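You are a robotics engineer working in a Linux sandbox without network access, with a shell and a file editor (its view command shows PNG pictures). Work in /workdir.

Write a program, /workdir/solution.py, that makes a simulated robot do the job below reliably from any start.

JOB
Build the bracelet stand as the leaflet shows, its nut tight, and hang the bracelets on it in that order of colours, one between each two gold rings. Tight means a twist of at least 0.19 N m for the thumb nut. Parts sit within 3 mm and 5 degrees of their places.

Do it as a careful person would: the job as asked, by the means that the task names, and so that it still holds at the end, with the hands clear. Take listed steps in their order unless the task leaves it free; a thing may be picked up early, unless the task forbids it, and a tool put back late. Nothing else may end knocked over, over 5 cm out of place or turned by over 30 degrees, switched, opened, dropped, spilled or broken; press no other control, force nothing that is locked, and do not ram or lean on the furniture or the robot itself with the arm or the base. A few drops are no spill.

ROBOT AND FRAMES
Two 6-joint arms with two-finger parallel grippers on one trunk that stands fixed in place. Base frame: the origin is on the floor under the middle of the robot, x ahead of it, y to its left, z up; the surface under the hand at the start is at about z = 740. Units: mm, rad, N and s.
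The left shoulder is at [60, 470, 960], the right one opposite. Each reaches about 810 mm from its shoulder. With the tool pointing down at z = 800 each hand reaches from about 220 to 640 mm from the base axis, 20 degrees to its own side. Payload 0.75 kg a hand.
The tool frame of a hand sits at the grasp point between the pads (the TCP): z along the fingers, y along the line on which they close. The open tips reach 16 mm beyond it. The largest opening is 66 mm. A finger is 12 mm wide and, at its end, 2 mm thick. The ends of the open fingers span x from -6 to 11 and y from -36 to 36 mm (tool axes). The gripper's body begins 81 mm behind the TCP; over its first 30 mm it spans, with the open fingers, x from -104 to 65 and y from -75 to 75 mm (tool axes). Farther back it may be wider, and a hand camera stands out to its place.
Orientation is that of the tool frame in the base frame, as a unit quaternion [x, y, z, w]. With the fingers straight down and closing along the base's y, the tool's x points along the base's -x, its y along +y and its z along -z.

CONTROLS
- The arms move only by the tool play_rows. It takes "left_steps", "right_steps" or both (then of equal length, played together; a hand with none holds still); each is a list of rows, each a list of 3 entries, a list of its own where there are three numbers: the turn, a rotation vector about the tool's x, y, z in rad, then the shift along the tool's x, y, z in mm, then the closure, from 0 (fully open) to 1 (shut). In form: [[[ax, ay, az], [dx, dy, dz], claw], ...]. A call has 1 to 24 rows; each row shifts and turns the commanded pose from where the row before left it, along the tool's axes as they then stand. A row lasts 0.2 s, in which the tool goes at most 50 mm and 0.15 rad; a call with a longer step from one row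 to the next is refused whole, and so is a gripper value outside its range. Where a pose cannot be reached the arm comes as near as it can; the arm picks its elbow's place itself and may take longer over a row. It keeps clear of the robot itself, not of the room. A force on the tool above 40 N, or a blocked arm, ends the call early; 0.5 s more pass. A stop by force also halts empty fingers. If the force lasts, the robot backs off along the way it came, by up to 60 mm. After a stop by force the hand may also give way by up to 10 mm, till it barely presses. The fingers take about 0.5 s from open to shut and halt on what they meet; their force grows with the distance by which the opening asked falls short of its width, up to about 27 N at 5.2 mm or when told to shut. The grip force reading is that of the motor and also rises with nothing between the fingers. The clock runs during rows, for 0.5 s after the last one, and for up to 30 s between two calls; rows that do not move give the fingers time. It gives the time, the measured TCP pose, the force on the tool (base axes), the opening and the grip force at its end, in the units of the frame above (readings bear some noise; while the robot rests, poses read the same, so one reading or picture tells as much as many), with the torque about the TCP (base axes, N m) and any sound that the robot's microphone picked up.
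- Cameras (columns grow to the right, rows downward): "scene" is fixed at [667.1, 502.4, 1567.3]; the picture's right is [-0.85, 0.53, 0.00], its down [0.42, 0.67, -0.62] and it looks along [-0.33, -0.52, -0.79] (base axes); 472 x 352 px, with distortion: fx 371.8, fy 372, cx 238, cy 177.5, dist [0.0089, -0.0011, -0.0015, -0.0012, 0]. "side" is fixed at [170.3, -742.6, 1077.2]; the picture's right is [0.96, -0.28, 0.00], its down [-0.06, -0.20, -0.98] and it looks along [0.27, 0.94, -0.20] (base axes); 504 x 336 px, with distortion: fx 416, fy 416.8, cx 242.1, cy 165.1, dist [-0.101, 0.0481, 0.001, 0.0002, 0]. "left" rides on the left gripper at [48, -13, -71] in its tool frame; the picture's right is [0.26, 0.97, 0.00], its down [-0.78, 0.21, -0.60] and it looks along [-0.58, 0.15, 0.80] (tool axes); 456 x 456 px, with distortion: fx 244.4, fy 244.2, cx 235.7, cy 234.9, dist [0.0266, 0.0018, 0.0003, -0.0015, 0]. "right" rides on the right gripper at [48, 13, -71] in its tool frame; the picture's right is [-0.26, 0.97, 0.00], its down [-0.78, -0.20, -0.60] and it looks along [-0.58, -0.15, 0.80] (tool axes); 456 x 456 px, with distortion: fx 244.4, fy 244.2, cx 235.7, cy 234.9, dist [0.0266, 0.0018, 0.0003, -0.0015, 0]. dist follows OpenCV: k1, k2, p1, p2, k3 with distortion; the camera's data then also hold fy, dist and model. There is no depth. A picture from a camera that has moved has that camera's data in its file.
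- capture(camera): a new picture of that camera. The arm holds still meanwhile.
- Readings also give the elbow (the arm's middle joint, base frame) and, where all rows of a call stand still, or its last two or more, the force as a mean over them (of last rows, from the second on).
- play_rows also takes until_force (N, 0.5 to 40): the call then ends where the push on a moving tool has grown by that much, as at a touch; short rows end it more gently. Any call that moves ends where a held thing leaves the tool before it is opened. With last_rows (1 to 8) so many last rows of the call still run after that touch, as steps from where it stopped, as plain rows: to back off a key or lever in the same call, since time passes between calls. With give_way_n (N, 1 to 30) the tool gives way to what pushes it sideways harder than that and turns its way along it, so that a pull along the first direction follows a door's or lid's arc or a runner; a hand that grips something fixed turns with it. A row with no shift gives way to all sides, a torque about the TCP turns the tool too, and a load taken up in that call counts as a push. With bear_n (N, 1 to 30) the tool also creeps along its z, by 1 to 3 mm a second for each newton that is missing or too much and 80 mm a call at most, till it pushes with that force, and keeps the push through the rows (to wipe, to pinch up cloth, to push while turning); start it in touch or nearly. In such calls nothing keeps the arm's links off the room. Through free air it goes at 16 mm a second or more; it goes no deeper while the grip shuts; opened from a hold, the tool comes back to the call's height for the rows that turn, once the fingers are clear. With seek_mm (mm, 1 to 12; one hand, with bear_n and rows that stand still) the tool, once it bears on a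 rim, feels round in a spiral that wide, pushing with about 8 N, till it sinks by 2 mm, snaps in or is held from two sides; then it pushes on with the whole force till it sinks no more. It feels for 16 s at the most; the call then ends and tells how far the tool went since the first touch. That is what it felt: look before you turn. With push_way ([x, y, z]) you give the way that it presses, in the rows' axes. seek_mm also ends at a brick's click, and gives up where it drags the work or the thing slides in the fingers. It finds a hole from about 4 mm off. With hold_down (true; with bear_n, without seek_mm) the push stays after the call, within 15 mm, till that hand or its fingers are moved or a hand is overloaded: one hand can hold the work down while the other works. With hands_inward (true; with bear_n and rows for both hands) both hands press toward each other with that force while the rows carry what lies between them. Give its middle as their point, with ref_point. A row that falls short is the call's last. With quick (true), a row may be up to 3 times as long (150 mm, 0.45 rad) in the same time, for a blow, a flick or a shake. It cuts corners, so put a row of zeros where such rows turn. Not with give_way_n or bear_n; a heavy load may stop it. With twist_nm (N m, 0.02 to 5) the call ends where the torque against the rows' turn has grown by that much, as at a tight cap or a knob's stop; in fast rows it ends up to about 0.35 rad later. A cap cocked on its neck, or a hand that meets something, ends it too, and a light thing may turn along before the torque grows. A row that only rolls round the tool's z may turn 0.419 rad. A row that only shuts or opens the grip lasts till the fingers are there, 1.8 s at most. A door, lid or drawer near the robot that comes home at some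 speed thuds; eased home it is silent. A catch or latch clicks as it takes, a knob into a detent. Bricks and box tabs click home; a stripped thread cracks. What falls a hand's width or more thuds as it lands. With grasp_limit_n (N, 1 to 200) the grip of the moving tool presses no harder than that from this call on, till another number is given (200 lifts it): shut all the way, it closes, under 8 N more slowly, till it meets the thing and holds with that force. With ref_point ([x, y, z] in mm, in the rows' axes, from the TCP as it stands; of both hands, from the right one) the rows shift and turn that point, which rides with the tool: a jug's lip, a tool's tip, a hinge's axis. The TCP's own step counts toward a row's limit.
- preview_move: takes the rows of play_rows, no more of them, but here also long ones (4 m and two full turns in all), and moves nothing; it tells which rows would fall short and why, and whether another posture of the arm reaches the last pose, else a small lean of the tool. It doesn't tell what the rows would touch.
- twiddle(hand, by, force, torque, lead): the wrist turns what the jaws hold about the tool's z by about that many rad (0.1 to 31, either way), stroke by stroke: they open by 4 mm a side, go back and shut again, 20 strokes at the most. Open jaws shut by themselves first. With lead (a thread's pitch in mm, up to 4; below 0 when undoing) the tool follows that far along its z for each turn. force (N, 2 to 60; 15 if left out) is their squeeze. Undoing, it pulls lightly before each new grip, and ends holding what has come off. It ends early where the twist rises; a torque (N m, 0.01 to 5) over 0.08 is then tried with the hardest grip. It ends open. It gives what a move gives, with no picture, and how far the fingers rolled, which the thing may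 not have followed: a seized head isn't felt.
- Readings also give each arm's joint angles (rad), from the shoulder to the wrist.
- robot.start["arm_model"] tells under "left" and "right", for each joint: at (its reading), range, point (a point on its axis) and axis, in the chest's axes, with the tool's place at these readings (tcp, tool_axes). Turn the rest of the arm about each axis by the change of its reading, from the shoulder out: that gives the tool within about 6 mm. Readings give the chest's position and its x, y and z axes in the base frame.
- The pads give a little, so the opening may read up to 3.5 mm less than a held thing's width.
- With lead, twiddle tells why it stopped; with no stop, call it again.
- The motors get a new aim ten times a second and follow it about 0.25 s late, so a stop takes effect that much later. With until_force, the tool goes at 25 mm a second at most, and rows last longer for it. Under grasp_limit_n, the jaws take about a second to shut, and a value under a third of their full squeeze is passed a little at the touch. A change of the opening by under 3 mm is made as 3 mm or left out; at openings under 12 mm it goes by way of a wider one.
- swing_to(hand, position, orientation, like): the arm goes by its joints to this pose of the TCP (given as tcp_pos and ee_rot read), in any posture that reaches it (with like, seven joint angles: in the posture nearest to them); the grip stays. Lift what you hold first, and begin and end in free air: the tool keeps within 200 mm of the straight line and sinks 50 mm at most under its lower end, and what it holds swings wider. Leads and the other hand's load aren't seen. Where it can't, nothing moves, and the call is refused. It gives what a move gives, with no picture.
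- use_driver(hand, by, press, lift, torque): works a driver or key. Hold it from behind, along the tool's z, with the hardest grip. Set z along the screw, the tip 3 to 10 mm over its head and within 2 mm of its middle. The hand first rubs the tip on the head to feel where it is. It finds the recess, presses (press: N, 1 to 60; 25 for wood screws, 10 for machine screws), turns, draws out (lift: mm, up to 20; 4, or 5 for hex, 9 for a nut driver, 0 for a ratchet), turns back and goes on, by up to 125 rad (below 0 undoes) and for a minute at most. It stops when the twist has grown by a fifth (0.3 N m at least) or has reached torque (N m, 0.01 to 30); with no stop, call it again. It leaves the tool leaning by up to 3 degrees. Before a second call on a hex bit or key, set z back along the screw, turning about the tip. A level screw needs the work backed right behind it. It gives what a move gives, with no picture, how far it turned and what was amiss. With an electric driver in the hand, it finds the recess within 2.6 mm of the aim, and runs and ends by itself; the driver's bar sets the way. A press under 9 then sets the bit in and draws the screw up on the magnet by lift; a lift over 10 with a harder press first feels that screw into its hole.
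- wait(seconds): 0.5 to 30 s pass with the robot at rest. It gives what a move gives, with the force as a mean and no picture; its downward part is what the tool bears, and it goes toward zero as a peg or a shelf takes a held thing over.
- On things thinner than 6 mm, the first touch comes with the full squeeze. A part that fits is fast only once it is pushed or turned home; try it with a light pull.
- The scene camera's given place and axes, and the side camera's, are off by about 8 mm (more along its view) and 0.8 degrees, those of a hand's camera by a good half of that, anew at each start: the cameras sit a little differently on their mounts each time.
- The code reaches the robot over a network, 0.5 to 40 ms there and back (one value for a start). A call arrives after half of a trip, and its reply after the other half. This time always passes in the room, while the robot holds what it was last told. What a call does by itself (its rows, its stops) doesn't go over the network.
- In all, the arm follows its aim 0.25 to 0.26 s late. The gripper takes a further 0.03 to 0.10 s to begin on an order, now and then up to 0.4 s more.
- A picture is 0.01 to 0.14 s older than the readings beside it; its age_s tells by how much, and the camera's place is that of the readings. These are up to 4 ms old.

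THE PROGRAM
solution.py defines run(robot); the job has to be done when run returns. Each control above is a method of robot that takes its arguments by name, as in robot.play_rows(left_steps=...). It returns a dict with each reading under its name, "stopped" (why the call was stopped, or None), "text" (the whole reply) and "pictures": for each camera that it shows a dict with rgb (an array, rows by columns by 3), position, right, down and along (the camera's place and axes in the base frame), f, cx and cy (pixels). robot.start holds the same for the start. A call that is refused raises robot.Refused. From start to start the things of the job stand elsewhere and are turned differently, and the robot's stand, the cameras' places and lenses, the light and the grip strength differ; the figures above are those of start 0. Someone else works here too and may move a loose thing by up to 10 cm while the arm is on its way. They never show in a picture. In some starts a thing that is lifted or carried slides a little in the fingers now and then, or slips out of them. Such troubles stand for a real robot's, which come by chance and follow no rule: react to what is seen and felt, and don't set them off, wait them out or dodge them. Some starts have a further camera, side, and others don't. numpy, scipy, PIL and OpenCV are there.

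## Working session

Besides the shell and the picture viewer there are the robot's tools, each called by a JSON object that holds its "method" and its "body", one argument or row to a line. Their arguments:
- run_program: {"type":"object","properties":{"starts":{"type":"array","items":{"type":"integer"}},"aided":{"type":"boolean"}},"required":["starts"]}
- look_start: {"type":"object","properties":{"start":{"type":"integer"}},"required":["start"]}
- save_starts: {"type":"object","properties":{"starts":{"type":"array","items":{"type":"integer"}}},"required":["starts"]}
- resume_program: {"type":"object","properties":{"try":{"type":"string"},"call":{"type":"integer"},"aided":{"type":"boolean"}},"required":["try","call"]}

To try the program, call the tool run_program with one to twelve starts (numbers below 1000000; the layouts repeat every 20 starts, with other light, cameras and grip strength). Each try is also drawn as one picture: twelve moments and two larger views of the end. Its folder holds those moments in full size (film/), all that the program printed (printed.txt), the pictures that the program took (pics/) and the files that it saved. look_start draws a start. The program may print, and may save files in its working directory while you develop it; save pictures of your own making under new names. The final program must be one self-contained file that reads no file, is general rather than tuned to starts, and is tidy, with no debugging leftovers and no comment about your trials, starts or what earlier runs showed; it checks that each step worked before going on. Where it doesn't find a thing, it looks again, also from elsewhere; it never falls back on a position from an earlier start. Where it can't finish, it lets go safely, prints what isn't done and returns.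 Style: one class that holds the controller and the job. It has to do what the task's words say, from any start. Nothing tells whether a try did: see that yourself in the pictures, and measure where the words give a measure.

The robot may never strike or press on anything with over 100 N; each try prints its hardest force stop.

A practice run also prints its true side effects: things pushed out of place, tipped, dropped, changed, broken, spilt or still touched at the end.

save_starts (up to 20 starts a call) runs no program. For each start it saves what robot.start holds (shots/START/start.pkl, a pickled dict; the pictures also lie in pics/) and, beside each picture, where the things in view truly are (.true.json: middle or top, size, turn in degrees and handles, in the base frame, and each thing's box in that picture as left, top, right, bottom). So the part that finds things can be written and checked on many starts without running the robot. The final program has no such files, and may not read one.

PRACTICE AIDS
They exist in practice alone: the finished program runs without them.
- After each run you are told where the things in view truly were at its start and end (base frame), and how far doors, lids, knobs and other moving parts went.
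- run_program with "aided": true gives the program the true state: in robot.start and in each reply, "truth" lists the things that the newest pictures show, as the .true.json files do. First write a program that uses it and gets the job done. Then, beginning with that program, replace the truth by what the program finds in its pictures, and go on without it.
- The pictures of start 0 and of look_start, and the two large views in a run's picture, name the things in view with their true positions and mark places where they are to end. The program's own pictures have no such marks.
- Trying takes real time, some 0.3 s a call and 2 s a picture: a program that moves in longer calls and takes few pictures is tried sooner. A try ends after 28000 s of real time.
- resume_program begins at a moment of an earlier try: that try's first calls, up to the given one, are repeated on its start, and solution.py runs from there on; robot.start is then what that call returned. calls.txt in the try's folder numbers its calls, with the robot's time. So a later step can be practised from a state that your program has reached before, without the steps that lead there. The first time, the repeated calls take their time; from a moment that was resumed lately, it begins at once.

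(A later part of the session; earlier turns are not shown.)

```bash
cd /workdir; head -c 29000 src/c_core.py
```

```text
# ---------------------------------------------------------------- the job

# How far each joint rests from its aim (mrad): a steady part and its growth with the weight's
# torque, then the play that friction leaves to either side, and its growth.
JOINT_LAG = np.array([(0, 0, 2.2, 0), (-9, 2.2, 2.9, 1.4), (-1, 0, 3, 1.0),
                      (0, 0, 2.2, 0), (1, 0, 2.7, 0), (0, 0, 2, 0)]) / 1000
JOINT_LEVERS = np.array([600, 600, 450, 100, 200, 80])
NEUTRAL = np.array([0, 0, 0, 0, 0.6, 0])
SWAY = np.diag([1.2e-3, 1.2e-3, 1.5e-3, 2.5e-3, 2.5e-3, 2.5e-3]) ** 2
STRAIN = np.diag([2e-3, 2e-3, 3e-3, 8e-3, 8e-3, 6e-3]) ** 2



# Places on the board to look at: first those that cover it, then others in between.
SURVEYS = (((-10, 200), (-10, -200), (120, 200), (120, -200), (-140, 190), (-140, -190), (130, 0), (-100, -1)),
           ((60, 300), (60, -300), (-80, 310), (-80, -310), (60, 90), (60, -90), (170, 110), (170, -110),
            (170, 300), (170, -300), (-170, 60)))
FOOT_PLAY = spread((1.5, 1.5, 0.01), (0.01, 0.01, 1))
RACKED = spread((1.5, 1, 1), (3, 8, 2))
FLAT = np.diag([1, 1, 0.01, 0.01, 0.01, 1])
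DETOUR = 20
POST_PLAY = spread((0.4, 0.4, 0.3), (1, 1, 2))


class Mishap(Exception):
    """Something did not go as planned."""


class Lost(Mishap):
    """A part is no longer where it was thought to be."""


class StandBuilder:
    """Holds the controller and the job."""

    def __init__(self, robot):
        self.robot, self.reading = robot, robot.start
        self.random = np.random.default_rng(1)
        self.value, self.parent, self.slot, self.shapes = {}, {}, {}, {}
        self.covariance = np.zeros((0, 0))
        self.aim, self.opening, self.lag, self.lag_doubt = {}, {}, {}, {}
        self.touching = dict.fromkeys(HANDS, False)
        self.seats, self.lying, self.done = {}, set(), []
        for hand in HANDS:
            self.aim[hand], self.opening[hand] = self.read_pose(hand), WIDEST
            self.lag[hand] = JOINT_LAG.copy()
            self.lag_doubt[hand] = np.tile(np.diag([3e-3, 5e-4, 1e-3, 3e-4]) ** 2, (6, 1, 1))
            self.add(hand + ' zero', np.zeros(6), np.diag(np.array([1.5, 1.5, 1.5, 3, 2.5, 2.5]) * DEG) ** 2)
            self.add(hand + ' sag', np.zeros(6), np.diag(np.array([.01, .2, .3, 1, 1, 1]) * DEG) ** 2)
            self.add(hand + ' sway', np.zeros(6), SWAY)
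            mount = inverse(self.read_pose(hand)) @ camera_pose(robot.start['pictures'][hand])
            self.add(hand + ' camera', mount, spread(4.5, 0.35), hand)
        self.add('scene camera', camera_pose(robot.start['pictures']['scene']), spread((8, 8, 14), 0.8))

    # ------------------------------------------------------------ where things are
    # One Kalman filter holds the errors of both arms' joints, the cameras' mounts and the pose of
    # every part, each in the axes of what carries it.

    def add(self, name, value, covariance, parent=None, thing=None):
        if name not in self.slot:
            self.slot[name] = slice(len(self.covariance), len(self.covariance) + 6)
            self.covariance = np.pad(self.covariance, (0, 6))
        slot = self.slot[name]
        self.covariance[slot], self.covariance[:, slot] = 0, 0
        self.covariance[slot, slot] = covariance
        self.value[name], self.parent[name] = value, parent
        if thing:
            self.shapes[name] = thing

    def read_pose(self, hand):
        return pose(self.reading[hand + '_tcp_pos'],
                    Rotation.from_quat(self.reading[hand + '_ee_rot']).as_matrix())

    def read_joints(self, hand):
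        return np.delete(self.reading[hand + '_joint angles'], 2) * JOINT_SIGNS[hand]

    def width(self, hand):
        return self.reading[hand + '_gripper_width']

    def joint_error(self, hand, q):
        return (self.value[hand + ' zero'] + self.value[hand + ' sway']
                + self.value[hand + ' sag'] * weight_torques(hand, q))

    def joints(self, hand):
        """The true joint angles, as far as they are known."""
        q = self.read_joints(hand)
        return q + self.joint_error(hand, q)

    def where(self, name):
        """The pose of a hand, a camera or a part in the base frame."""
        if name is None:
            return np.eye(4)
        if name in HANDS:
            return chain(name, self.joints(name))[0]
        return self.where(self.parent[name]) @ self.value[name]

    def sensitivity(self, name):
        """How the state moves a thing, as twists in the base frame."""
        if name in self.parent:
            twists = self.sensitivity(self.parent[name])
            twists[:, self.slot[name]] += adjoint(self.where(name))
            return twists
        twists = np.zeros((6, len(self.covariance)))
        if name in HANDS:
            q = self.joints(name)
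            _, axes, points = chain(name, q)
            screws = np.c_[np.cross(points, axes), axes].T
            twists[:, self.slot[name + ' zero']] = twists[:, self.slot[name + ' sway']] = screws
            twists[:, self.slot[name + ' sag']] = screws * weight_torques(name, q)
        return twists

    def relative(self, name, base):
        """The pose of a thing in the axes of base, and how the state moves it in its own axes."""
        at = self.where(name)
        return (inverse(self.where(base)) @ at,
                adjoint(inverse(at)) @ (self.sensitivity(name) - self.sensitivity(base)))

    def doubt(self, name, base):
        rows = self.relative(name, base)[1]
        return rows @ self.covariance @ rows.T

    def attach(self, name, parent):
        """From now on the thing moves with the parent."""
        step = np.eye(len(self.covariance))
        self.value[name], step[self.slot[name]] = self.relative(name, parent)
        self.covariance, self.parent[name] = step @ self.covariance @ step.T, parent
        self.lying.discard(name)

    def loosen(self, name, covariance):
        self.covariance[self.slot[name], self.slot[name]] += covariance

    def fade(self, name, kept, rest, play):
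        """Lets a thing stray round its rest, within its play."""
        slot, value = self.slot[name], self.value[name]
        self.value[name] = value * kept if rest is None else rest @ motion(between(rest, value) * kept)
        self.covariance[slot] *= kept
        self.covariance[:, slot] *= kept
        self.loosen(name, play * (1 - kept ** 2))

    def update(self, rows, information, gradient):
        shared = self.covariance @ rows.T
        gain = shared @ np.linalg.inv(np.eye(6) + information @ rows @ shared)
        self.covariance -= gain @ information @ shared.T
        self.covariance = (self.covariance + self.covariance.T) / 2
        change = gain @ gradient
        for name, slot in self.slot.items():
            value = self.value[name]
            self.value[name] = value + change[slot] if value.ndim == 1 else value @ motion(change[slot])

    def declare(self, name, base, at, covariance):
        """Takes in that a thing must be at a pose in the axes of base."""
        now, rows = self.relative(name, base)
        information = np.linalg.inv(covariance)
        self.update(rows, information, information @ between(now, at))

    def held(self, hand):
        return [name for name in self.shapes if self.parent[name] == hand]

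    def arm(self, hand, q=None, opening=None):
        """The shapes of an arm with their poses: two fingers, the palm, the forearm."""
        tool, axes, points = chain(hand, self.joints(hand) if q is None else q)
        half = (self.width(hand) if opening is None else opening) / 2
        forearm = pose(points[2], np.c_[np.cross(axes[2], axes[3]), axes[2], axes[3]])
        return [(FINGERS[sign], tool @ pose((0, sign * half, 0))) for sign in (1, -1)] + [
            (PALMS[hand], tool), (LINK, forearm)]

    # ------------------------------------------------------------ seeing

    def screen(self, name, camera, margin=0.3):
        """The solids that may hide a thing from a camera, grown a little where they are others."""
        placed = [(thing, self.where(other), -0.35 if other == name else margin)
                  for other, thing in self.shapes.items()]
        for hand in HANDS:
            own = hand == self.parent[camera]
            placed += [(thing, at, 0.7 if own else 2.) for thing, at in self.arm(hand)[:2 if own else 4]]
        return gather(placed)

    def visible_contour(self, picture, name, at, solids):
        """The contour points of a thing that the picture shows, if its pose in the camera is at."""
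        eye = self.where(picture['camera'])[:3, 3]
        own = self.where(picture['camera']) @ at
        for spacing in (5, 2.5):
            points, tangents, line = contour(picture, self.shapes[name], inverse(at)[:3, 3], spacing)
            keep = np.flatnonzero(in_view(picture, apply(at, points)))
            keep = keep[~hidden(eye, apply(own, points[keep]), solids)]
            if len(keep) > 50:
                break
        return points[keep], tangents[keep], line[keep]

    def fit(self, picture, name, slack):
        """Fits a thing to a picture, allowing for it to have moved by the slack."""
        camera = picture['camera']
        prior, rows = self.relative(name, camera)
        points, tangents, line = self.visible_contour(picture, name, prior, self.screen(name, camera))
        if len(points) < 15:
            return None
        covariance = rows @ self.covariance @ rows.T + slack + spread(0.5, 0.1)
        fits = []
        some = self.random.permutation(len(points))[:250]
        rough = rough_fits(picture, prior, covariance, points[some], tangents[some], self.random)
        for start in (prior, rough):
            own = self.value[name]
            self.value[name] = own @ inverse(prior) @ start
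            seen = self.visible_contour(picture, name, start, self.screen(name, camera))
            self.value[name] = own
            if len(seen[0]) >= 15:
                fits.append(fine_fit(picture, start, prior, covariance, *seen))
        return max(fits, key=lambda fit: fit.share - 0.03 * (fit is not fits[0]))

    def track(self, picture, name, slack=0):
        """Corrects the estimate by what a picture shows of a thing. Tells whether it was found,
        or None where it is not in view."""
        fit = self.fit(picture, name, slack)
        self.note_fit(picture, name, fit)
        if fit and fit.share > 0.42:
            self.take_in(picture, name, fit, slack)
        return fit and bool(fit.share > 0.42)

    def take_in(self, picture, name, fit, slack=0):
        """Updates the estimate by a fit. If the fit surprises, the thing has moved by its slack.
        If that does not explain it either, it counts for less."""
        rows = self.relative(name, picture['camera'])[1]
        covariance = rows @ self.covariance @ rows.T
        noise = np.linalg.inv(fit.information + np.linalg.inv(spread(100, 100)))
        error, noise = noise @ fit.gradient, noise + lasting_doubt(fit.pose, fit.centre)

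        def misfit(doubt):
            return error @ np.linalg.solve(doubt, error)

        def surprise(doubt):
            return misfit(doubt) + np.linalg.slogdet(doubt)[1]

        fit.surprise = misfit(noise + covariance)
        if surprise(noise + covariance) - surprise(noise + covariance + slack) > 12:
            self.loosen(name, slack)
            covariance = covariance + slack
        fit.surprise2 = misfit(noise + covariance)
        while misfit(noise + covariance) > 20:
            noise = noise * 2
        information = np.linalg.inv(noise)
        self.update(rows, information, information @ error)

    def note_fit(self, picture, name, fit):
        pass

    def find_fingers(self, picture):
        """Tells from the fingers' edges how the camera sits on its hand."""
        hand = self.parent[picture['camera']]
        prior, rows = self.relative(hand, picture['camera'])
        covariance = rows @ self.covariance @ rows.T
        thing = SimpleNamespace(rods=[], beads=[], edges=np.concatenate(
            [FINGERS[sign].edges + (0, sign * self.width(hand) / 2, 0) for sign in (1, -1)]))
        points, tangents, line = contour(picture, thing, inverse(prior)[:3, 3], 6)
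        keep = in_view(picture, apply(prior, points), 20)
        points, tangents, line = points[keep], tangents[keep], line[keep]
        fits = [fine_fit(picture, rough_fits(picture, prior, covariance, points, tangents, self.random),
                         prior, covariance, points, tangents, line) for _ in range(3)]
        fit = max(fits, key=lambda fit: fit.share)
        self.note_fit(picture, 'fingers', fit)
        if fit.share > 0.6:
            self.update(rows, fit.information / 2, fit.gradient / 2)
        return fit.share > 0.6

    def capture(self, camera):
        return dict(self.robot.capture(camera=camera)['pictures'][camera], camera=camera + ' camera')

    def look(self, hand, *names, slack=1.):
        """Takes a picture and tracks the board, what stands of the stand, and the parts named, which
        may have moved by about slack (mm). Tells for each whether it was found."""
        self.picture = self.capture(hand)
        if self.track(self.picture, 'board') is False:
            self.shake_up(hand)
            self.track(self.picture, 'board')
        slacks = {name: spread(slack, slack * 80 / SHAPES[name].size) * (FLAT if name in self.lying else 1)
                  for name in names}
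        slacks = {'foot': FOOT_PLAY, **dict.fromkeys(self.seats, 0), **slacks}
        return {name: self.track(self.picture, name, slack) for name, slack in slacks.items() if name in self.shapes}

    # ------------------------------------------------------------ moving

    def play(self, hand, rows, **options):
        before = self.read_joints(hand)
        self.reading = self.robot.play_rows(**{hand + '_steps': rows}, **options)
        kept = 0.95 * np.exp(-norm(self.read_joints(hand) - before) / 0.5)
        self.fade(hand + ' sway', kept, None, SWAY)
        self.loosen(hand + ' zero', SWAY * (1 - kept ** 2) * 0.02)
        for name, seat in self.seats.items():
            self.fade(name, 0.8, *seat)
        if self.reading['stopped']:
            self.aim[hand] = self.read_pose(hand)
            raise Mishap(self.reading['stopped'])

    def shake_up(self, hand):
        """Allows for the joints' giving way under a push."""
        self.loosen(hand + ' sway', STRAIN)

    def lag_terms(self, hand, q, way):
        torque = weight_torques(hand, q)
        return np.c_[np.ones(6), torque, -way, -way * abs(torque)]

    def follow(self, hand, path, free=True, **options):
        """Leads an arm along a path of true joint angles, aiming past the joints' sag and play.

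        After a move in free air, it learns from where the arm came to rest."""
        q = start = self.read_joints(hand)
        aimed = joint_angles(hand, self.aim[hand], q)
        steady, back = ((self.lag_terms(hand, q, np.full(6, way)) * self.lag[hand]).sum(1) for way in (0, -1))
        way = np.zeros(6) if aimed is None else np.clip((steady + aimed - q) / (back - steady), -1, 1)
        rows, closure, aim = [], 1 - self.opening[hand] / WIDEST, self.aim[hand]
        for true in path:
            last, q = q, true - self.joint_error(hand, true)
            way = np.clip(way + (q - last) / 0.0015, -1, 1)
            terms = self.lag_terms(hand, q, way)
            aimed = q - (terms * self.lag[hand]).sum(1)
            goal = chain(hand, aimed)[0]
            step = between(aim, goal)
            for left in range(int(max(norm(step[:3]) / 48, norm(step[3:]) / 0.145)) + 1, 0, -1):
                step = between(aim, goal) / left
                rows.append([step[3:].round(4).tolist(), step[:3].round(1).tolist(), closure])
                aim = aim @ motion(rows[-1][1] + rows[-1][0])
        rows += [[[0, 0, 0], [0, 0, 0], closure]] * 2
        for first in range(0, len(rows), 24):
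            self.play(hand, rows[first:first + 24], **options)
        self.aim[hand] = aim
        error = self.read_joints(hand) - q
        if free and abs(error).max() < 0.06:
            self.learn_lag(hand, terms, error, abs(way) == 1, norm(q - start))
        if self.touching[hand] or not free:
            self.shake_up(hand)
        self.touching[hand] = not free
        return error

    def learn_lag(self, hand, terms, error, slid, distance):
        doubt = self.lag_doubt[hand]
        doubt[:, 0, 0] += 0.003 ** 2 * min(distance, 1) + 0.0004 ** 2
        shared = np.einsum('jab,jb->ja', doubt, terms)
        gain = shared * (slid / ((shared * terms).sum(1) + 0.0022 ** 2))[:, None]
        self.lag[hand] += gain * error[:, None]
        doubt -= gain[:, :, None] * shared[:, None, :]

    @staticmethod
    def eased(steps):
        """Shares of a way that start and end gently, none more than 1 / steps from the last."""
        count = int(np.ceil(steps * 1.3)) + 1
        speed = np.minimum(np.sin(np.pi * (np.arange(count) + 0.5) / count), 0.6)
        return np.cumsum(speed) / speed.sum()

    def straight(self, hand, start, goal, q, step=10.):
        """The joint path on which the tool goes straight from one pose to another, or None."""
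        way, path = between(start, goal), []
        for share in self.eased(max(norm(way[:3]), 250 * norm(way[3:])) / step):
            last, q = q, joint_angles(hand, start @ motion(way * share), q)
            if q is None or abs(q - last).max() > 0.5:
                return None
            path.append(q)
        return path

    def move(self, hand, *goals, step=10., **options):
        """Moves the tool on straight lines through poses."""
        path, start = [self.joints(hand)], self.where(hand)
        for goal in goals:
            leg = self.straight(hand, start, goal, path[-1], step)
            if leg is None:
                raise Mishap('a place is out of reach')
            path, start = path + leg, goal
        return self.follow(hand, path[1:], **options)

    def trace(self, hand, tools, **options):
        """Moves the tool through poses that lie close together, one to a row."""
        path = [self.joints(hand)]
        for tool in tools:
            path.append(joint_angles(hand, tool, path[-1]))
            if path[-1] is None:
                raise Mishap('a place is out of reach')
        return self.follow(hand, path[1:], **options)

    def set_opening(self, hand, opening, **options):
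        self.opening[hand] = opening
        self.play(hand, [[[0, 0, 0], [0, 0, 0], 1 - opening / WIDEST]] * 3, **options)

    def obstacles(self, hand, but=(), postures=(None,)):
        """The solids that an arm and its load have to keep clear of, with the other arm as it
        stands or in the given postures."""
        other = OTHER[hand]
        placed = [(thing, self.where(name), 0) for name, thing in self.shapes.items()
                  if self.parent[name] not in HANDS and name not in but]
        for q in postures:
            parts = self.arm(other, q)
            placed += [(thing, at, 3) for thing, at in parts]
            placed += [(self.shapes[name], parts[2][1] @ self.value[name], 0)
                       for name in self.held(other) if name not in but]
        return gather(placed + [(SURROUNDINGS, self.where('board'), 0), (TRUNK, np.eye(4), 0)])

    def gaps(self, hand, q, solids, opening=None):
        """How far each finger, the palm and the forearm keep from the solids, at the joint angles q."""
        return np.array([gap(apply(at, thing.points), solids) for thing, at in self.arm(hand, q, opening)])

    def room(self, hand, q, solids):
        """How far an arm at the joint angles q, with its load, keeps from the solids."""
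        loads = [gap(apply(chain(hand, q)[0] @ self.value[name], self.shapes[name].points), solids)
                 for name in self.held(hand)]
        return min(loads + list(self.gaps(hand, q, solids)))

    def posture(self, hand, tool):
        return joint_angles(hand, tool, NEUTRAL)

    def route(self, hand, nodes, solids, margin):
        """The shortest free way in joint space from the first posture to the second, by way of others."""
        rooms = [self.room(hand, q, solids) for q in nodes[:2]]
        lengths = norm((np.array(nodes)[:, None] - nodes) * JOINT_LEVERS, axis=2)
        costs, checked = lengths + 60, set()

        def clear(a, b):
            for share in self.random.permutation(np.linspace(0, 1, int(lengths[a, b] / 18) + 2)):
                ends = [rooms[k] - 2 + 0.1 * lengths[a, b] * far
                        for k, far in ((a, share), (b, 1 - share)) if k < 2]
                if self.room(hand, nodes[a] + share * (nodes[b] - nodes[a]), solids) < min([margin] + ends):
                    return False
            return True

        while True:
            previous = dijkstra(costs, indices=1, return_predecessors=True)[1]
            if previous[0] < 0:
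                return None
            legs = [(0, previous[0])]
            while legs[-1][1] != 1:
                legs.append((legs[-1][1], previous[legs[-1][1]]))
            blocked = next((leg for leg in legs if leg not in checked and not clear(*leg)), None)
            if blocked is None:
                return [nodes[a] + share * (nodes[b] - nodes[a]) for a, b in legs
                        for share in self.eased(lengths[a, b] / 38)]
            checked.update(legs[:legs.index(blocked)])
            costs[blocked] = costs[blocked[::-1]] = np.inf

    def travel(self, hand, goal):
        """Takes the tool to a pose through free air, round what is in the way."""
        solids, ends = self.obstacles(hand), (self.where(hand), goal)
        nodes = [self.joints(hand), self.posture(hand, goal)]
        if nodes[1] is None:
            raise Mishap('a place is out of reach')
        stops = [raised(end @ pose((0, 0, -back)), up) for end in ends
                 for back, up in ((50, 0), (0, 50), (70, 70), (160, 40), (60, 160), (160, 160))]
        stops += [pose((x, y * SIDE[hand], z), tool_axes(-20 * SIDE[hand], 35)) for x, y, z in
                  ((330, 330, 1080), (350, 160, 1090), (480, 280, 1080), (300, 200, 950))]
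        for margin in (16, 14, 10, 6):
            postures = (self.posture(hand, stop) for stop in stops)
            nodes += [q for q in postures if q is not None and self.room(hand, q, solids) > margin]
            path = self.route(hand, nodes, solids, margin)
            if path:
                return self.follow(hand, path)
            stops = [end @ motion(self.random.normal(size=6) * (size, size, size, .2, .2, .2))
                     for end in ends for size in np.linspace(20, 120, 20)]
        raise Mishap('there is no free way')

    def park(self, hand):
        rest = pose((300, 340 * SIDE[hand], 1060), tool_axes(-20 * SIDE[hand], 25))
        if norm(between(self.where(hand), rest)) > 20:
            self.travel(hand, rest)

    def viewpoint(self, hand, target, heading, dip, distance, but=(), others=()):
        """A free tool pose from which the hand's camera sees the target points, if there is one.

        The line of sight should run toward heading and down by dip, in degrees. The other hand may
        go on to the poses others, of which the first is the one to be watched."""
        other, mount = OTHER[hand], self.value[hand + ' camera']
        postures = [self.posture(other, tool) for tool in others] + [self.joints(other)]
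        solids = self.obstacles(hand, postures=postures)
        screen = [(thing, self.where(name), -1.) for name, thing in self.shapes.items() if name not in but]
        screen += [(thing, at, 0) for thing, at in self.arm(other, postures[0])[2:]]
        picture, centre = self.robot.start['pictures'][hand], np.mean(target, axis=0)
        options = product((0, -12, 12, -25, 25, -45, 45), (0, 10, -10, 22), (1, 1.2, 1.45, 1.8),
                          (8, 16, 24, 46, 58), (0, -20, 20))
        for dh, dd, far, off, sideways in sorted(options, key=lambda o: (
                abs(o[0]) + abs(o[1]) + 50 * o[2] + abs(o[4]) / 2 + abs(o[3] - 16) / 8)):
            sight = tool_axes(heading + dh, 90 - dip - dd)
            axes = sight @ turn(-sideways * DEG, 0, 0) @ turn(0, off * DEG, 0)
            eye = centre - sight[:, 2] * distance * far
            tool = pose(eye - axes @ mount[:3, 3], axes)
            q = self.posture(hand, tool)
            if q is None or abs(q[4]) < 0.15 or stretch(hand, tool) > 596 \
                    or not in_view(picture, apply(inverse(tool @ mount), target), 15).all():
                continue
            fingers = [(thing, at, 4) for thing, at in self.arm(hand, q)[:2]]
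            if not hidden(eye, target, gather(screen + fingers)).any() and self.room(hand, q, solids) > 18:
                return tool
        return None

    def view(self, hand, *sight, **options):
        """Takes a hand to a viewpoint. Tells whether there is one."""
        if not self.held(hand) and self.opening[hand] < WIDEST:
            self.set_opening(hand, WIDEST)
        tool = self.viewpoint(hand, *sight, **options)
        if tool is not None:
            self.travel(hand, tool)
        return tool is not None
```

```bash
cd /workdir; cat src/d_find.py src/e_hands.py
```

```text
    # ------------------------------------------------------------ finding

    def discover(self, picture, name, parent, guesses, least):
        """Tries a thing at each guess, a pose with its covariance, and keeps the best fit, if its
        share is above least."""
        fits = []
        for guess in guesses:
            self.add(name, *guess, parent, SHAPES[name])
            fits.append((guess, self.fit(picture, name, 0)))
        self.dbg = sorted([(round(float(f.share * f.count ** 0.3),2),round(float(f.share),2),round(f.count),g[0][:3,3].round().tolist()) for g,f in fits if f])[::-1]
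        fits = [(guess, fit) for guess, fit in fits if fit and fit.share > least]
        self.shapes.pop(name, None)
        if fits:
            guess, fit = max(fits, key=lambda pair: pair[1].share * pair[1].count ** 0.3)
            self.add(name, *guess, parent, SHAPES[name])
            self.take_in(picture, name, fit)
            self.note_fit(picture, name, fit)
            self.say('FOUND', name, self.P(name, parent), self.dbg[:2])
        return bool(fits)

    def find_board(self, picture):
        guesses = [(pose((x, y, 740 - TABLE)), spread((35, 35, 2), (0.05, 0.05, 3)))
                   for x in range(390, 600, 50) for y in range(-60, 160, 50)]
        if not self.discover(picture, 'board', None, guesses, 0.55):
            return False
        for name, place in ON_BOARD.items():
            self.add(name, pose(place), spread((1, 1, 0.2), (0.3, 0.3, 1)), 'board', SHAPES[name])
        return True

    def gold_spots(self, picture, name):
        """The places on and round the board where a picture shows gold that is nothing known."""
        x, y = np.mgrid[-200:220:3., -420:420:3.]
        camera = self.where(picture['camera'])
        places = apply(self.where('board'), np.stack([x, y, np.where(board_edge(x, y) < 0, 12, 0)], -1))
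        seen = apply(inverse(camera), places)
        gold = pick(goldness(picture).astype(np.float32), project(picture, seen)) * in_view(picture, seen)
        some = gold > 0.1
        solids = self.screen(name, picture['camera'], margin=3)
        gold[some] *= ~hidden(camera[:3, 3], places[some], solids)
        gold[abs(board_edge(x, y)) < 7] *= 0.5
        gold = cv2.GaussianBlur(gold, (0, 0), 3.5)
        peaks = np.argwhere((gold == cv2.dilate(gold, np.ones((9, 9)))) & (gold > 0.12))
        return [(x[i, j], y[i, j]) for i, j in sorted(peaks, key=lambda ij: -gold[tuple(ij)])[:4]]

    def spot(self, picture, name):
        """Looks for the sleeve or the nut in a picture."""
        self.shapes.pop(name, None)
        guesses = []
        for x, y in self.gold_spots(picture, name):
            beyond = board_edge(x, y)
            outward = np.array([board_edge(x + 1, y) - beyond, board_edge(x, y + 1) - beyond, 0])
            flat, slanting = spread((5, 5, 0.4), (0.4, 0.4, 7)), spread((5, 5, 2), (5, 5, 7))
            rests = [(pose((x, y, 8)), flat)] * int(beyond < 12) + [(pose((x, y, 8 + TABLE)), flat)] * int(beyond > 0)
            if -6 < beyond < 24:
                rests.append((pose((x, y, 4), turn(*np.cross(UP, unit(outward)) * 28 * DEG)), slanting))
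            guesses += [(rest @ spun(yaw), doubt) for rest, doubt in rests
                        for yaw in (range(0, 90, 18) if name == 'sleeve' else [0])]
        found = self.discover(picture, name, 'board', guesses, 0.5)
        self.lying.discard(name)
        if found and self.value[name][2, 2] > np.cos(2 * DEG):
            self.lying.add(name)
        return found

    def scan(self, x, y):
        """Looks down on a place on the board with the nearer hand. Tells whether that can be done."""
        hand = 'left' if y >= 0 else 'right'
        target = apply(self.where('board'), corners(around(x, 55), around(y, 90), (30, 30))[::2])
        if abs(y) < 120:
            self.park(OTHER[hand])
        if not self.view(hand, target, -15 * SIDE[hand], 70, 260, but=self.shapes):
            return False
        self.look(hand)
        return True

    def search(self, name):
        """Looks for a loose part, first round its last place, then all over the board."""
        self.shapes.pop(name, None)
        last = self.relative(name, 'board')[0][:2, 3] if name in self.value else np.zeros(2)
        for places in ([last], *SURVEYS):
            for place in sorted(places, key=lambda xy: norm(xy - last)):
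                if self.scan(*place) and self.spot(self.picture, name):
                    return
        raise Mishap(f'the {name} is nowhere to be seen')

    def inspect(self, name):
        """Takes a closer look at how a small part lies."""
        place = self.where(name)[:3, 3]
        hand = 'left' if self.value[name][1, 3] > -40 else 'right'
        self.park(OTHER[hand])
        if self.view(hand, place + corners(14, 14, (8, 8)), -30 * SIDE[hand], 60, 150, but=(name,)):
            self.look(hand)
            if not self.spot(self.picture, name):
                self.search(name)

    def slot_colour(self, y):
        """The colour of the bracelet in a slot, as the latest picture shows it, or None."""
        camera = self.where(self.picture['camera'])
        ring = circle(RING_RADIUS, 1, 0, 60)
        beads = apply(self.where('board'), ring[ring[:, 2] > 5] + (RACK_X, y, RING_HEIGHT))
        seen = apply(inverse(camera), beads)
        clear = in_view(self.picture, seen) & ~hidden(camera[:3, 3], beads, self.screen(None, self.picture['camera']))
        if clear.sum() < 12:
            return None
        return np.median(pick(self.picture['rgb'], project(self.picture, seen[None, clear]))[0], axis=0)

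    def survey(self):
        """Finds the board and everything on it, and gets to know the arms on the way."""
        for hand in HANDS:
            self.find_fingers(dict(self.robot.start['pictures'][hand], camera=hand + ' camera'))
        if not self.find_board(self.capture('scene')):
            raise Mishap('the board is nowhere to be seen')
        for name, y in zip(BAYS, SLOTS):
            self.add(name, pose((RACK_X, y, RING_HEIGHT)), RACKED, 'board', SHAPES[name])
        for hand in HANDS:
            self.park(hand)
            self.look(hand)
        for name in BAYS:
            self.shapes.pop(name)
        colours = {y: [] for y in SLOTS}
        for count, place in enumerate(SURVEYS[0] + SURVEYS[1]):
            missing = [name for name in ('sleeve', 'nut') if name not in self.shapes]
            if count >= 4 and not missing and all(colours.values()):
                break
            if self.scan(*place):
                for name in missing:
                    self.spot(self.picture, name)
                for y, seen in colours.items():
                    seen += [colour for colour in [self.slot_colour(y)] if colour is not None]
        if not all(colours.values()):
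            raise Mishap('the bracelets cannot all be seen')
        hues = np.array([hue(np.median(colours[y], axis=0)) for y in SLOTS])
        self.say('HUES', hues.round(), [np.median(colours[y], axis=0).tolist() for y in SLOTS])
        misfit = abs((hues[:, None] - list(HUES.values()) + 180) % 360 - 180)
        for y, index in zip(SLOTS, linear_sum_assignment(misfit ** 2)[1]):
            name = list(HUES)[index]
            self.add(name, pose((RACK_X, y, RING_HEIGHT)), RACKED, 'board', SHAPES[name])

    # ------------------------------------------------------------ choosing how to hold

    def merit(self, hand, tools, opening, solids):
        """Rates tool poses by the room and the reach that they leave. Below 5 it gets tight."""
        postures = [self.posture(hand, tool) for tool in tools]
        if any(q is None for q in postures):
            return -np.inf
        worst = 16.
        for tool, q in zip(tools, postures):
            worst = min(worst, 606 - stretch(hand, tool), 6 + 60 * abs(q[4]),
                        6 + 60 * np.minimum(q - JOINT_LOW, JOINT_HIGH - q).min(),
                        *self.gaps(hand, q, solids, opening) * (2.2, 2.2, 1, 1))
            if worst < -2:
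                return -np.inf
        slant = np.arccos(-tools[0][2, 2]) / DEG
        return worst + 2 * min(worst - 5, 0) - abs(slant - 55) / 15 - abs(postures[0] - NEUTRAL)[3:].sum() / 3

    def best_turn(self, hand, name, tool):
        """How a part held with the tool so is best turned on its course: the merit and the turn."""
        base, solids = self.where(ONTO[name]), self.obstacles(hand, but=(name,), postures=())
        turns = [(0, symmetry) for symmetry in SYMMETRIES[name]]
        if name in BAYS:
            turns += [(abs(yaw), spun(yaw) @ symmetry) for yaw in (-6 * SIDE[hand], -12 * SIDE[hand])
                      for symmetry in SYMMETRIES[name]]
        opening = HOLDS[name][0].width + 10
        return max(((self.merit(hand, [base @ at @ turned @ tool for at in COURSES[name]], opening, solids)
                     - cost, turned) for cost, turned in turns), key=itemgetter(0))

    def best_taking(self, name, at, prospects, lift=45):
        """The best way to take a part that is at a pose: its merit, the hand and the hold.

        The prospects give each hand's and hold's merit for what comes after."""
        best = (-np.inf, None, None)
        for hand, after in prospects.items():
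            solids = self.obstacles(hand, but=(name,), postures=() if lift else (None,))
            for (way, prospect), symmetry in product(zip(HOLDS[name], after), SYMMETRIES[name]):
                tool = at @ symmetry @ way.tool
                if max(prospect, 16 - DETOUR) - way.cost > best[0]:
                    merit = self.merit(hand, [tool, tool @ pose((0, 0, -26)), tool @ pose((0, 0, -55)),
                                              raised(tool, lift)], way.opening, solids)
                    merit = max(min(merit, prospect) + merit / 10, merit - DETOUR) - way.cost
                    if merit > best[0]:
                        best = merit, hand, SimpleNamespace(**{**vars(way), 'tool': symmetry @ way.tool})
        return best

    def prospects(self, name, hands=HANDS):
        return {hand: [self.best_turn(hand, name, way.tool)[0] for way in HOLDS[name]] for hand in hands}

    # ------------------------------------------------------------ taking and placing

    def tool_for(self, name, at):
        """The tool pose that brings a held part to a pose."""
        return at @ inverse(self.value[name])

    def offset(self, name, at):
        """How far a part's origin is from that of a pose on its course."""
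        return self.relative(name, ONTO[name])[0][:3, 3] - at[:3, 3]

    def progress(self, name):
        """The number of the next pose on a part's course, once it is on its mate. Before that, 0."""
        course = COURSES[name]
        mouth = MOUTHS[name][0] if name in MOUTHS else 2
        along = unit(course[1][:3, 3] - course[0][:3, 3])
        beyond = self.offset(name, course[mouth])
        if beyond @ along < 2 or norm(np.cross(beyond, along)) > (12 if name in BAYS else 4):
            return 0
        return min(sum(self.offset(name, at) @ along > 0 for at in course), len(course) - 2 if name in BAYS else len(course) - 1)

    def watch(self, *names, slack=0.5):
        """Looks with both hands."""
        return [self.look(hand, *names, slack=slack) for hand in HANDS]

    def close_in(self, hand, name, goal):
        """Corrects by sight till the tool is at the pose that the function goal gives."""
        for _ in range(3):
            self.look(hand, name)
            if norm(between(self.where(hand), goal())[:3]) < 1.5:
                return
            self.move(hand, goal(), step=3)

    def take(self, hand, name, way):
        """Brings the fingers round a part, shuts them and checks that they hold it."""
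        def ready(distance=0):
            return self.where(name) @ way.tool @ pose((0, 0, -distance))

        self.set_opening(hand, way.opening)
        self.travel(hand, ready(55))
        for distance in (26, 0):
            if self.look(hand, name, slack=3 if distance else 1)[name] is False:
                raise Lost(f'the {name} is not where it was')
            if self.merit(hand, [ready(), ready(26)], way.opening, self.obstacles(hand, but=(name,))) < -25:
                raise Mishap(f'there is no room to take the {name}')
            self.move(hand, ready(distance + 24), ready(distance), step=8 if distance else 5)
        self.close_in(hand, name, ready)
        self.set_opening(hand, 0)
        if not way.width - 5 < self.width(hand) < way.width + 2:
            raise Mishap(f'the fingers missed the {name}')
        self.shake_up(hand)
        self.touching[hand] = True
        self.attach(name, hand)
        self.loosen(name, spread(1, 160 / SHAPES[name].size))
        self.look(hand, name)

    def release(self, hand, name, onto):
        self.attach(name, onto)
        self.set_opening(hand, min(self.width(hand) + 20, WIDEST))
        self.shake_up(hand)
        self.loosen(name, spread(1, 120 / SHAPES[name].size))

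    def withdraw(self, hand, distance=45):
        self.move(hand, self.where(hand) @ pose((0, 0, -distance)), step=8)

    def pick_up(self, name):
        lift = 0.1 if self.progress(name) else 45
        if name in ('sleeve', 'nut') and self.parent[name] == 'board':
            self.inspect(name)
        merit, hand, way = self.best_taking(name, self.where(name), self.prospects(name), lift)
        if hand is None:
            raise Mishap(f'the {name} lies where no hand can take it')
        self.say('PICK', name, hand, round(merit, 1), (self.where(name) @ way.tool)[:3, 2] * 10, self.P(name, 'board'))
        self.park(OTHER[hand])
        self.take(hand, name, way)
        self.move(hand, raised(self.where(hand), lift), step=5)
        self.look(hand, name, slack=3)

    def hand_over(self, name):
        giver = self.parent[name]
        taker = OTHER[giver]
        self.travel(giver, pose((370, 45 * SIDE[giver], 1040), tool_axes(-90 * SIDE[giver], 65)))
        self.look(giver, name, slack=3)
        merit, _, way = self.best_taking(name, self.where(name), self.prospects(name, [taker]), lift=0)
        if way is None:
            raise Mishap(f'the {name} cannot be handed over')
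        self.say('OVER', name, round(merit, 1), (self.where(name) @ way.tool)[:3, 2] * 10)
        self.take(taker, name, way)
        self.set_opening(giver, way.opening)
        self.withdraw(giver)
        self.park(giver)
        self.look(taker, name, slack=3)

    def put_down(self, name):
        """Lays a part where it can be taken again in a way that suits its course."""
        hand, prospects, board = self.parent[name], self.prospects(name), self.where('board')
        solids, best = self.obstacles(hand, but=(name,), postures=()), (-np.inf, None)
        for _ in range(150):
            x, y = self.random.uniform((-110, -260), (115, 260))
            at = board @ pose((x, y, 8)) @ spun(self.random.uniform(0, 360))
            tool = self.tool_for(name, at)
            if gap(apply(raised(at, 20), SHAPES[name].points * (1.6, 1.6, 1)), solids) > 8 \
                    and self.merit(hand, [tool, raised(tool, 30), tool @ pose((0, 0, -45))], 52, solids) > 3:
                best = max(best, (self.best_taking(name, at, prospects)[0], inverse(board) @ at), key=itemgetter(0))
                if best[0] > 7:
                    break
        if best[1] is None:
            raise Mishap(f'there is no place to lay the {name}')
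        self.say('PUT', name, best[0], best[1][:3, 3])
        self.travel(hand, self.tool_for(name, board @ raised(best[1], 30)))
        for height in (8, 0):
            self.look(hand, name)
            self.move(hand, self.tool_for(name, self.where('board') @ raised(best[1], height)), step=4, free=height > 0)
        self.release(hand, name, 'board')
        self.withdraw(hand)
        self.look(hand, name, slack=3)

    def fetch(self, name):
        """Gets a part into a hand that can bring it to its place.

        Gives that hand, and a function that tells the tool's pose for a pose on the part's course."""
        for _ in range(4):
            if self.parent[name] not in HANDS:
                self.pick_up(name)
            hand = self.parent[name]
            merit, turned = self.best_turn(hand, name, inverse(self.value[name]))
            self.say('TURN', name, hand, round(merit, 1), 'width', self.width(hand))
            if merit > -8:
                return hand, lambda at: self.tool_for(name, self.where(ONTO[name]) @ at @ turned)
            if name in BAYS:
                self.hand_over(name)
            else:
                self.put_down(name)
        raise Mishap(f'no hand can bring the {name} to its place')
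```

```bash
cd /workdir; cat src/f_job.py; cat dev/debug.py; cat dev/b.sh dev/lg.sh dev/x_full.py dev/pv.py
```

```text
    # ------------------------------------------------------------ the steps

    def insert(self, hand, name, tool, mouth):
        """Feels a held part into its mate with light, circling touches. At the mouth the two just meet."""
        def above(height, aside=(0, 0)):
            return tool(pose((*aside, height)) @ mouth)

        for attempt in range(10):
            for _ in range(4):
                self.move(hand, above(8), step=4, free=not self.touching[hand])
                self.watch(name)
                self.move(hand, above(3.5), step=3)
                self.watch(name)
                if norm(self.offset(name, mouth)[:2]) < 1.3:
                    break
            self.say('HOVER', name, self.P(name, ONTO[name]))
            aside = self.random.normal(size=2) * 0.1 * attempt
            spiral = [above(2.5 - 0.4 * k, aside + 0.12 * k * turn(0, 0, 0.9 * k)[0, :2]) for k in range(17)]
            self.trace(hand, spiral + [above(-5, aside)], free=False)
            self.watch(name)
            self.say('PECK', name, self.P(name, ONTO[name]))
            if self.offset(name, mouth)[2] < -2.2:
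                return
        raise Mishap(f'the {name} does not go in')

    def bring(self, name, also=()):
        """Fetches a part and starts it onto its mate, while the free hand watches from the side.

        Gives the hand, and the function for the tool's poses. The watcher also keeps clear of also."""
        hand, tool = self.fetch(name)
        course, (mouth, target, widest, dip, distance) = COURSES[name], MOUTHS[name]
        started = self.progress(name)
        if not started:
            self.travel(hand, tool(course[0]))
            self.look(hand, name, slack=3)
        heading = yaw_of(self.where(hand), 2)
        heading = SIDE[hand] * np.clip(90 + SIDE[hand] * heading, 20, widest)
        ok = self.view(OTHER[hand], apply(self.where(ONTO[name]), target), heading, dip, distance, but=(name, 'post', 'bar'),
                  others=[tool(at) for at in course[mouth:] + course[:mouth]] + (also(hand) if also else []))
        self.say('OBSERVER', ok, self.where(OTHER[hand])[:3, 3], self.where(OTHER[hand])[:3, 2] * 10)
        self.watch(name, slack=3)
        if not started:
            for at in course[1:mouth]:
                self.move(hand, tool(at), step=5)
                self.watch(name)
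            self.insert(hand, name, tool, course[mouth])
        return hand, tool

    def mount(self, name):
        """Puts the post into the foot, or the sleeve or the bar onto the post."""
        hand, tool = self.bring(name)
        seat = COURSES[name][-1]
        for at in COURSES[name][self.progress(name):-1]:
            self.move(hand, tool(at), step=5, free=False)
            self.watch(name)
        for push in (1, 2, 3, 3):
            self.move(hand, tool(raised(seat, -push)), step=4, free=False)
            self.watch(name)
            self.say('SEAT', name, self.P(name, ONTO[name]))
            if self.offset(name, seat)[2] < 2:
                break
        self.release(hand, name, ONTO[name])
        self.watch(name)
        self.withdraw(hand)
        self.watch(name)
        self.say('LEFT', name, self.P(name, ONTO[name]))
        if norm(self.offset(name, seat)) > 3.5:
            raise Mishap(f'the {name} does not sit in its place')
        self.settle(name)

    def settle(self, name):
        """From now on a part is known to be in its seat, but for the play of the joints."""
        def squared(at):
            return spun(90 * round(yaw_of(at) / 90))

        rest = COURSES[name][-1] @ squared(self.value[name])
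        self.add(name, rest, POST_PLAY if name == 'post' else spread(0.4, 1), ONTO[name])
        if name == 'post':
            self.seats = {'post': (rest, POST_PLAY)}
        if name == 'bar':
            lever = adjoint(inverse(rest))
            self.seats = {'bar': (self.seats['post'][0] @ rest, lever @ POST_PLAY @ lever.T),
                          'post': (inverse(rest), spread((0.5, 0.5, 0.1), (0.1, 0.1, 2)))}
            self.attach('sleeve', 'foot')
            self.add('bar', *self.seats['bar'], 'foot')
            self.add('post', *self.seats['post'], 'bar')

    def nut_tool(self, yaw, pitch):
        """The tool pose with the fingertips a little past the middle of the nut on its stud."""
        return pose(self.where('nut')[:3, 3]) @ pinching((0, 0, 2.5), yaw, pitch) @ pose((0, 0, 5))

    def widest_stroke(self, hand):
        """The longest clockwise turn of a hand round the stud: its first and last yaw, its pitch."""
        solids, strokes = self.obstacles(hand, but=('nut', 'post'), postures=()), []
        for pitch in (50, 56, 62):
            first = None
            for yaw in range(130, -131, -5):
                tools = [self.where('bar') @ pinching((0, 0, z), yaw, pitch) for z in (30, 36)]
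                if self.merit(hand, tools, 44, solids) < 3:
                    first = None
                else:
                    first = yaw if first is None else first
                    strokes.append((first, yaw, pitch))
        if not strokes:
            raise Mishap('the nut cannot be turned')
        return max(strokes, key=lambda stroke: min(stroke[0] - stroke[1], 115) - stroke[2] / 2)

    def swing(self, hand, yaw, pitch, **options):
        """Turns a hand about the nut."""
        along = self.where(hand)[:3, 2]
        now = np.array([np.arctan2(along[1], along[0]), np.arccos(-along[2])]) / DEG
        way = (yaw, pitch) - now
        self.trace(hand, [self.nut_tool(*now + way * share) for share in self.eased(norm(way) / 7.5)], **options)

    def screw_on(self, name):
        """Starts the nut on its stud and turns it stroke by stroke till it is tight."""
        def strokes(hand):
            first, last, pitch = self.widest_stroke(hand)
            return [self.where('bar') @ pinching((0, 0, 30), yaw, pitch) for yaw in np.linspace(first, last, 5)]

        hand, tool = self.bring(name, strokes)
        self.trace(hand, [tool(pose((0, 0, 32.5)) @ spun(-70 * share)) for share in self.eased(9)], free=False)
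        self.watch(name)
        self.release(hand, name, 'bar')
        first, last, pitch = self.widest_stroke(hand)
        self.say('STROKE', first, last, pitch)
        firm = 0
        for _ in range(int(3000 / (first - last)) + 4):
            height = max(self.value[name][2, 3] - 0.2, NUT_SEAT)
            self.add(name, pose((0, 0, height)), spread((0.6, 0.6, 0.3), 1), 'bar')
            self.swing(hand, first, pitch)
            self.look(OTHER[hand], name, slack=0.5)
            self.close_in(hand, name, lambda: self.nut_tool(first, pitch))
            low = self.relative(name, 'bar')[0][2, 3] < NUT_SEAT + 1.5
            self.set_opening(hand, 0)
            try:
                if firm:
                    self.swing(hand, first - 30, pitch, free=False)
                    break
                self.swing(hand, last, pitch, free=False, twist_nm=0.16)
            except Mishap as stop:
                firm = low and 'torque' in str(stop)
            self.say('stroke', self.P(name, 'bar')[:3], self.P('bar', 'foot'), self.width(hand), self.reading[hand + '_moment'], firm)
            self.set_opening(hand, 44)
            self.shake_up(hand)
        for _ in range(3):
            self.watch(name)
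            skew = (yaw_of(self.value['bar']) + 45) % 90 - 45
            self.say('SKEW', skew)
            if abs(skew) < 1.2 or not firm:
                break
            self.swing(hand, yaw_of(self.where(hand), 2) - skew, pitch, free=False)
        self.set_opening(hand, 44)
        self.withdraw(hand)
        if not firm:
            raise Mishap('the nut is not tight')

    def hang(self, name):
        hand, tool = self.fetch(name)
        course = COURSES[name]
        started = self.progress(name)
        if not started:
            self.travel(hand, tool(course[0]))
        for at in course[max(started, 1):-1]:
            self.look(hand, name, slack=2)
            self.move(hand, tool(at), step=6)
        self.close_in(hand, name, lambda: tool(course[-2]))
        self.move(hand, tool(course[-1]), step=3, free=False)
        self.look(hand, name, slack=2)
        self.release(hand, name, 'bar')
        self.withdraw(hand)
        seen = self.look(hand, name, slack=3)[name]
        self.say('HUNG', name, seen, self.offset(name, course[-1]), self.P('bar', 'foot'))
        if not seen or norm(self.offset(name, course[-1])) > 3:
            raise Mishap(f'the {name} bracelet does not hang in its place')

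    def work(self):
        self.survey()
        self.mark('survey')
        steps = {'post': self.mount, 'sleeve': self.mount, 'bar': self.mount, 'nut': self.screw_on,
                 **dict.fromkeys(BAYS, self.hang)}
        self.steps(steps)

    def clear_off(self, hand):
        """Opens an empty hand and draws it back from whatever is near."""
        self.set_opening(hand, min(max(self.opening[hand], self.width(hand) + 20), WIDEST))
        if self.room(hand, self.joints(hand), self.obstacles(hand)) < 15:
            with suppress(Mishap):
                self.withdraw(hand)

    def recover(self, name, trouble):
        """Finds out where a part is after a mishap, and gets the empty hands clear."""
        holder = self.parent.get(name)
        if holder in HANDS and self.width(holder) < 4:
            self.attach(name, 'board')
            self.shapes.pop(name)
        if isinstance(trouble, Lost):
            self.spot(self.picture, name)
        for hand in HANDS:
            if not self.held(hand):
                self.clear_off(hand)

    def steps(self, steps):
        for name, step in steps.items():
            if name in self.done:
                continue
            for attempt in range(5):
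                try:
                    if name not in self.shapes:
                        self.search(name)
                    step(name)
                    break
                except Mishap as trouble:
                    self.say('TROUBLE', name, trouble, [f.name + ':' + str(f.lineno) for f in traceback.extract_tb(trouble.__traceback__)][1:])
                    self.mark(f'trouble_{name}{attempt}')
                    if attempt == 4:
                        raise
                    self.recover(name, trouble)
            self.done.append(name)
            self.mark(name)
        for hand in HANDS:
            self.park(hand)

# ---- development only
import pickle, time, traceback, os
np.set_printoptions(linewidth=200,suppress=True,precision=1)
def overlay(b,picture,fits):
    im=picture['rgb'].copy(); im=cv2.resize(im,None,fx=2,fy=2,interpolation=cv2.INTER_CUBIC); y=14
    for name,fit in fits:
        if name!='fingers' and name in b.shapes:
            at=b.relative(name,picture['camera'])[0]
            P=b.visible_contour(picture,name,at,b.screen(name,picture['camera']))[0]
            for u in project(picture,apply(at,P))*2+.5: cv2.circle(im,(int(round(u[0])),int(round(u[1]))),1,(0,255,0) if fit and fit.share>.42 else (255,0,0),-1)
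        if fit: cv2.putText(im,'%s %.2f n%d s%.0f'%(name,fit.share,fit.count,getattr(fit,'surprise',0)),(4,y),0,.55,(255,255,0),1); y+=18
    return im
class Counted:
    def __init__(s,robot): s.r=robot; s.start=robot.start; s.calls=0; s.Refused=robot.Refused
    def __getattr__(s,n):
        def f(**k):
            s.calls+=1; return getattr(s.r,n)(**k)
        return f
def resume(robot,path):
    d=pickle.load(open(path,'rb')); st=d.pop('start'); d=pickle.loads(d['state']); b=object.__new__(Debug); b.__dict__.update(d)
    b.shapes={n:SHAPES[n] for n in d['names']}; b.fits=[]; b.pic=None; b.moves=[]; b.t0=time.process_time()
    b.robot=Counted(robot); b.robot.start=st; b.robot.calls=d['calls']
    print('resumed at',d['calls'],b.reading['clock'],robot.start.get('clock')); return b
class Debug(StandBuilder):
    loud=False
    def mark(s,name):
        s.flush(); s.calls=s.robot.calls; s.say('MARK',name,'call',s.calls); pickle.dump({'state':s.state(),'start':s.robot.start},open(name+'.mark','wb'))
    def __init__(s,robot):
        if hasattr(robot,'Refused'): robot=Counted(robot)
        s.n=0; s.fits=[]; s.pic=None; s.truth={}; s.moves=[]; s.t0=time.process_time(); s.keep=True
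        super().__init__(robot)
        for o in robot.start.get('truth',[]): s.truth[o['name']]=o
    def say(s,*a):
        s.note(*a)
        if s.loud or a[0] in ('LOST','TROUBLE'): print('[%6.1f]'%s.reading['clock'],*a)
    def note(s,*a): print('[%6.1f]'%s.reading['clock'],*a,file=open('log.txt','a'))
    def note_fit(s,picture,name,fit): s.fits.append((name,fit))
    def state(s): return pickle.dumps({k:v for k,v in s.__dict__.items() if k not in('robot','fits','pic','moves','shapes','reading','picture')}|{'names':list(s.shapes),'reading':{k:v for k,v in s.reading.items() if k!='pictures'}})
    def flush(s):
        if s.pic is not None:
            cv2.imwrite('o%03d.jpg'%s.n,overlay(s,s.pic,s.fits)[...,::-1])
            s.note('  pic',s.n,s.pic['camera'][:5],' '.join('%s:%.2f/%d/%.0f,%.0f'%(n,f.share,f.count,getattr(f,'surprise',0),getattr(f,'surprise2',0)) for n,f in s.fits if f))
        s.pic=None; s.fits=[]
    def capture(s,camera):
        s.flush(); r=s.robot.capture(camera=camera); s.n+=1
        s.pic=dict(r['pictures'][camera],camera=camera+' camera'); s.truths=r.get('truth') or []
        for o in s.truths: s.truth[o['name']]=o
        if s.keep: pickle.dump((dict(s.pic),s.state(),s.truths),open('p%03d.pkl'%s.n,'wb'))
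        return s.pic
    def look(s,hand,*a,**k):
        r=super().look(hand,*a,**k); s.flush(); return r
    def play(s,hand,rows,**o):
        s.flush()
        try: super().play(hand,rows,**o)
        finally:
            t=s.reading['text']
            for line in t.split('\n'):
                if not line.startswith(('left','right','clock','chest','stops so far')): s.say('  TEXT',line)
    def follow(s,hand,path,**o):
        e=super().follow(hand,path,**o); q=s.read_joints(hand); d=chain(hand,q)[0][:3,3]-chain(hand,q-e)[0][:3,3]
        s.moves.append((hand,q,e,o)); s.note('  move',hand[0],len(path),s.where(hand)[:3,3].round(),'e',(e*1000).round(),d,'F',s.reading[hand+'_force']); return e
    def P(s,n,base): return np.round(between(np.eye(4),s.relative(n,base)[0])/[1,1,1,DEG,DEG,DEG],2).tolist()
    def cheat(s):
        B=np.array(s.truth['bracelet board']['centre']); s.add('board',pose((B[0],B[1],752)),spread((3,3,1),(.1,.1,.5)),None,SHAPES['board'])
        for n,p in ON_BOARD.items(): s.add(n,pose(p),spread((1,1,.2),(.3,.3,1)),'board',SHAPES[n])
        for n,t in (('sleeve','square sleeve'),('nut','thumb nut')):
            o=s.truth[t]; s.add(n,inverse(s.where('board'))@pose(o['centre'],turn(0,0,o['yaw']*DEG)),spread((2,2,.5),(1,1,3)),'board',SHAPES[n])
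        for n,y in zip(('blue','red','green','yellow','purple','orange'),SLOTS): s.add(n,pose((RACK_X,y,40)),spread((1.5,1,1),(3,8,2)),'board',SHAPES[n])
    def show(s,*names,base='board'):
        for n in names: s.say(n,'in',base,np.round(between(np.eye(4),s.relative(n,base)[0])/[1,1,1,DEG,DEG,DEG],2).tolist(),'sd',np.round(np.sqrt(np.diag(s.doubt(n,base)))/[1,1,1,DEG,DEG,DEG],2).tolist())
def restore(path,cls=None):
    pic,state,truth=pickle.load(open(path,'rb')); d=pickle.loads(state); b=object.__new__(cls or Debug); b.__dict__.update(d)
    b.shapes={n:SHAPES[n] for n in d['names']}; b.fits=[]; b.pic=None; b.truths=truth
    return b,pic

def begin(robot):
    b=Debug(robot)
    for h in HANDS: b.find_fingers(dict(robot.start['pictures'][h],camera=h+' camera'))
    b.capture('scene'); b.pic=None
    b.cheat(); return b
def trial(b,job):
    try: job(b)
    except Exception as e: print('FAILED',repr(e),[f.name+':'+str(f.lineno) for f in traceback.extract_tb(e.__traceback__)])
    b.flush(); pickle.dump(b.moves,open('moves.pkl','wb')); print('cpu',time.process_time()-b.t0)
def survey(b):
    B=b.where('board')
    for h in HANDS: b.look(h)
    for h in HANDS:
        b.view(h,apply(B,[(20,100*SIDE[h],20)]),-35*SIDE[h],55,290)
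        b.view(h,apply(B,[(60,30*SIDE[h],20)]),-45*SIDE[h],35,220)
        b.park(h)
def resume_snap(robot,path,mark,calls):
    b,pic=restore(path); b.moves=[]; b.t0=time.process_time(); b.robot=Counted(robot); b.robot.start=pickle.load(open(mark,'rb'))['start']; b.robot.calls=calls
    print('resumed at',calls,b.reading['clock'],robot.start.get('clock')); return b
#!/bin/sh
# b.sh experiment.py : builds solution.py from the sources, the debug class and an experiment
cd /workdir
cat src/a_*.py src/b_*.py src/c_*.py $(ls src/[d-y]_*.py 2>/dev/null) dev/debug.py > dev/core.py
[ -n "$1" ] && cat dev/core.py dev/$1 > solution.py
exit 0
#!/bin/sh
grep -v -e '  move' -e '  pic' /workdir/runs/$1/log.txt | cut -c1-${2:-150}
def run(robot): trial(Debug(robot),lambda b:b.work())
import sys,cv2,numpy as np,glob
run=glob.glob('/workdir/runs/%s_*'%sys.argv[1])[0] if '_' not in sys.argv[1] else '/workdir/runs/'+sys.argv[1]
cols=int(sys.argv[2]); size=int(sys.argv[3]); ims=[]
for n in sys.argv[4:]:
    im=cv2.imread('%s/o%03d.jpg'%(run,int(n))); im=cv2.resize(im,(size,size),interpolation=cv2.INTER_AREA)
    cv2.putText(im,n,(size-45,size-8),0,.6,(0,255,255),2); ims.append(im)
while len(ims)%cols: ims.append(ims[0]*0)
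cv2.imwrite('/workdir/v/a.png',np.vstack([np.hstack(ims[i:i+cols]) for i in range(0,len(ims),cols)]))
```

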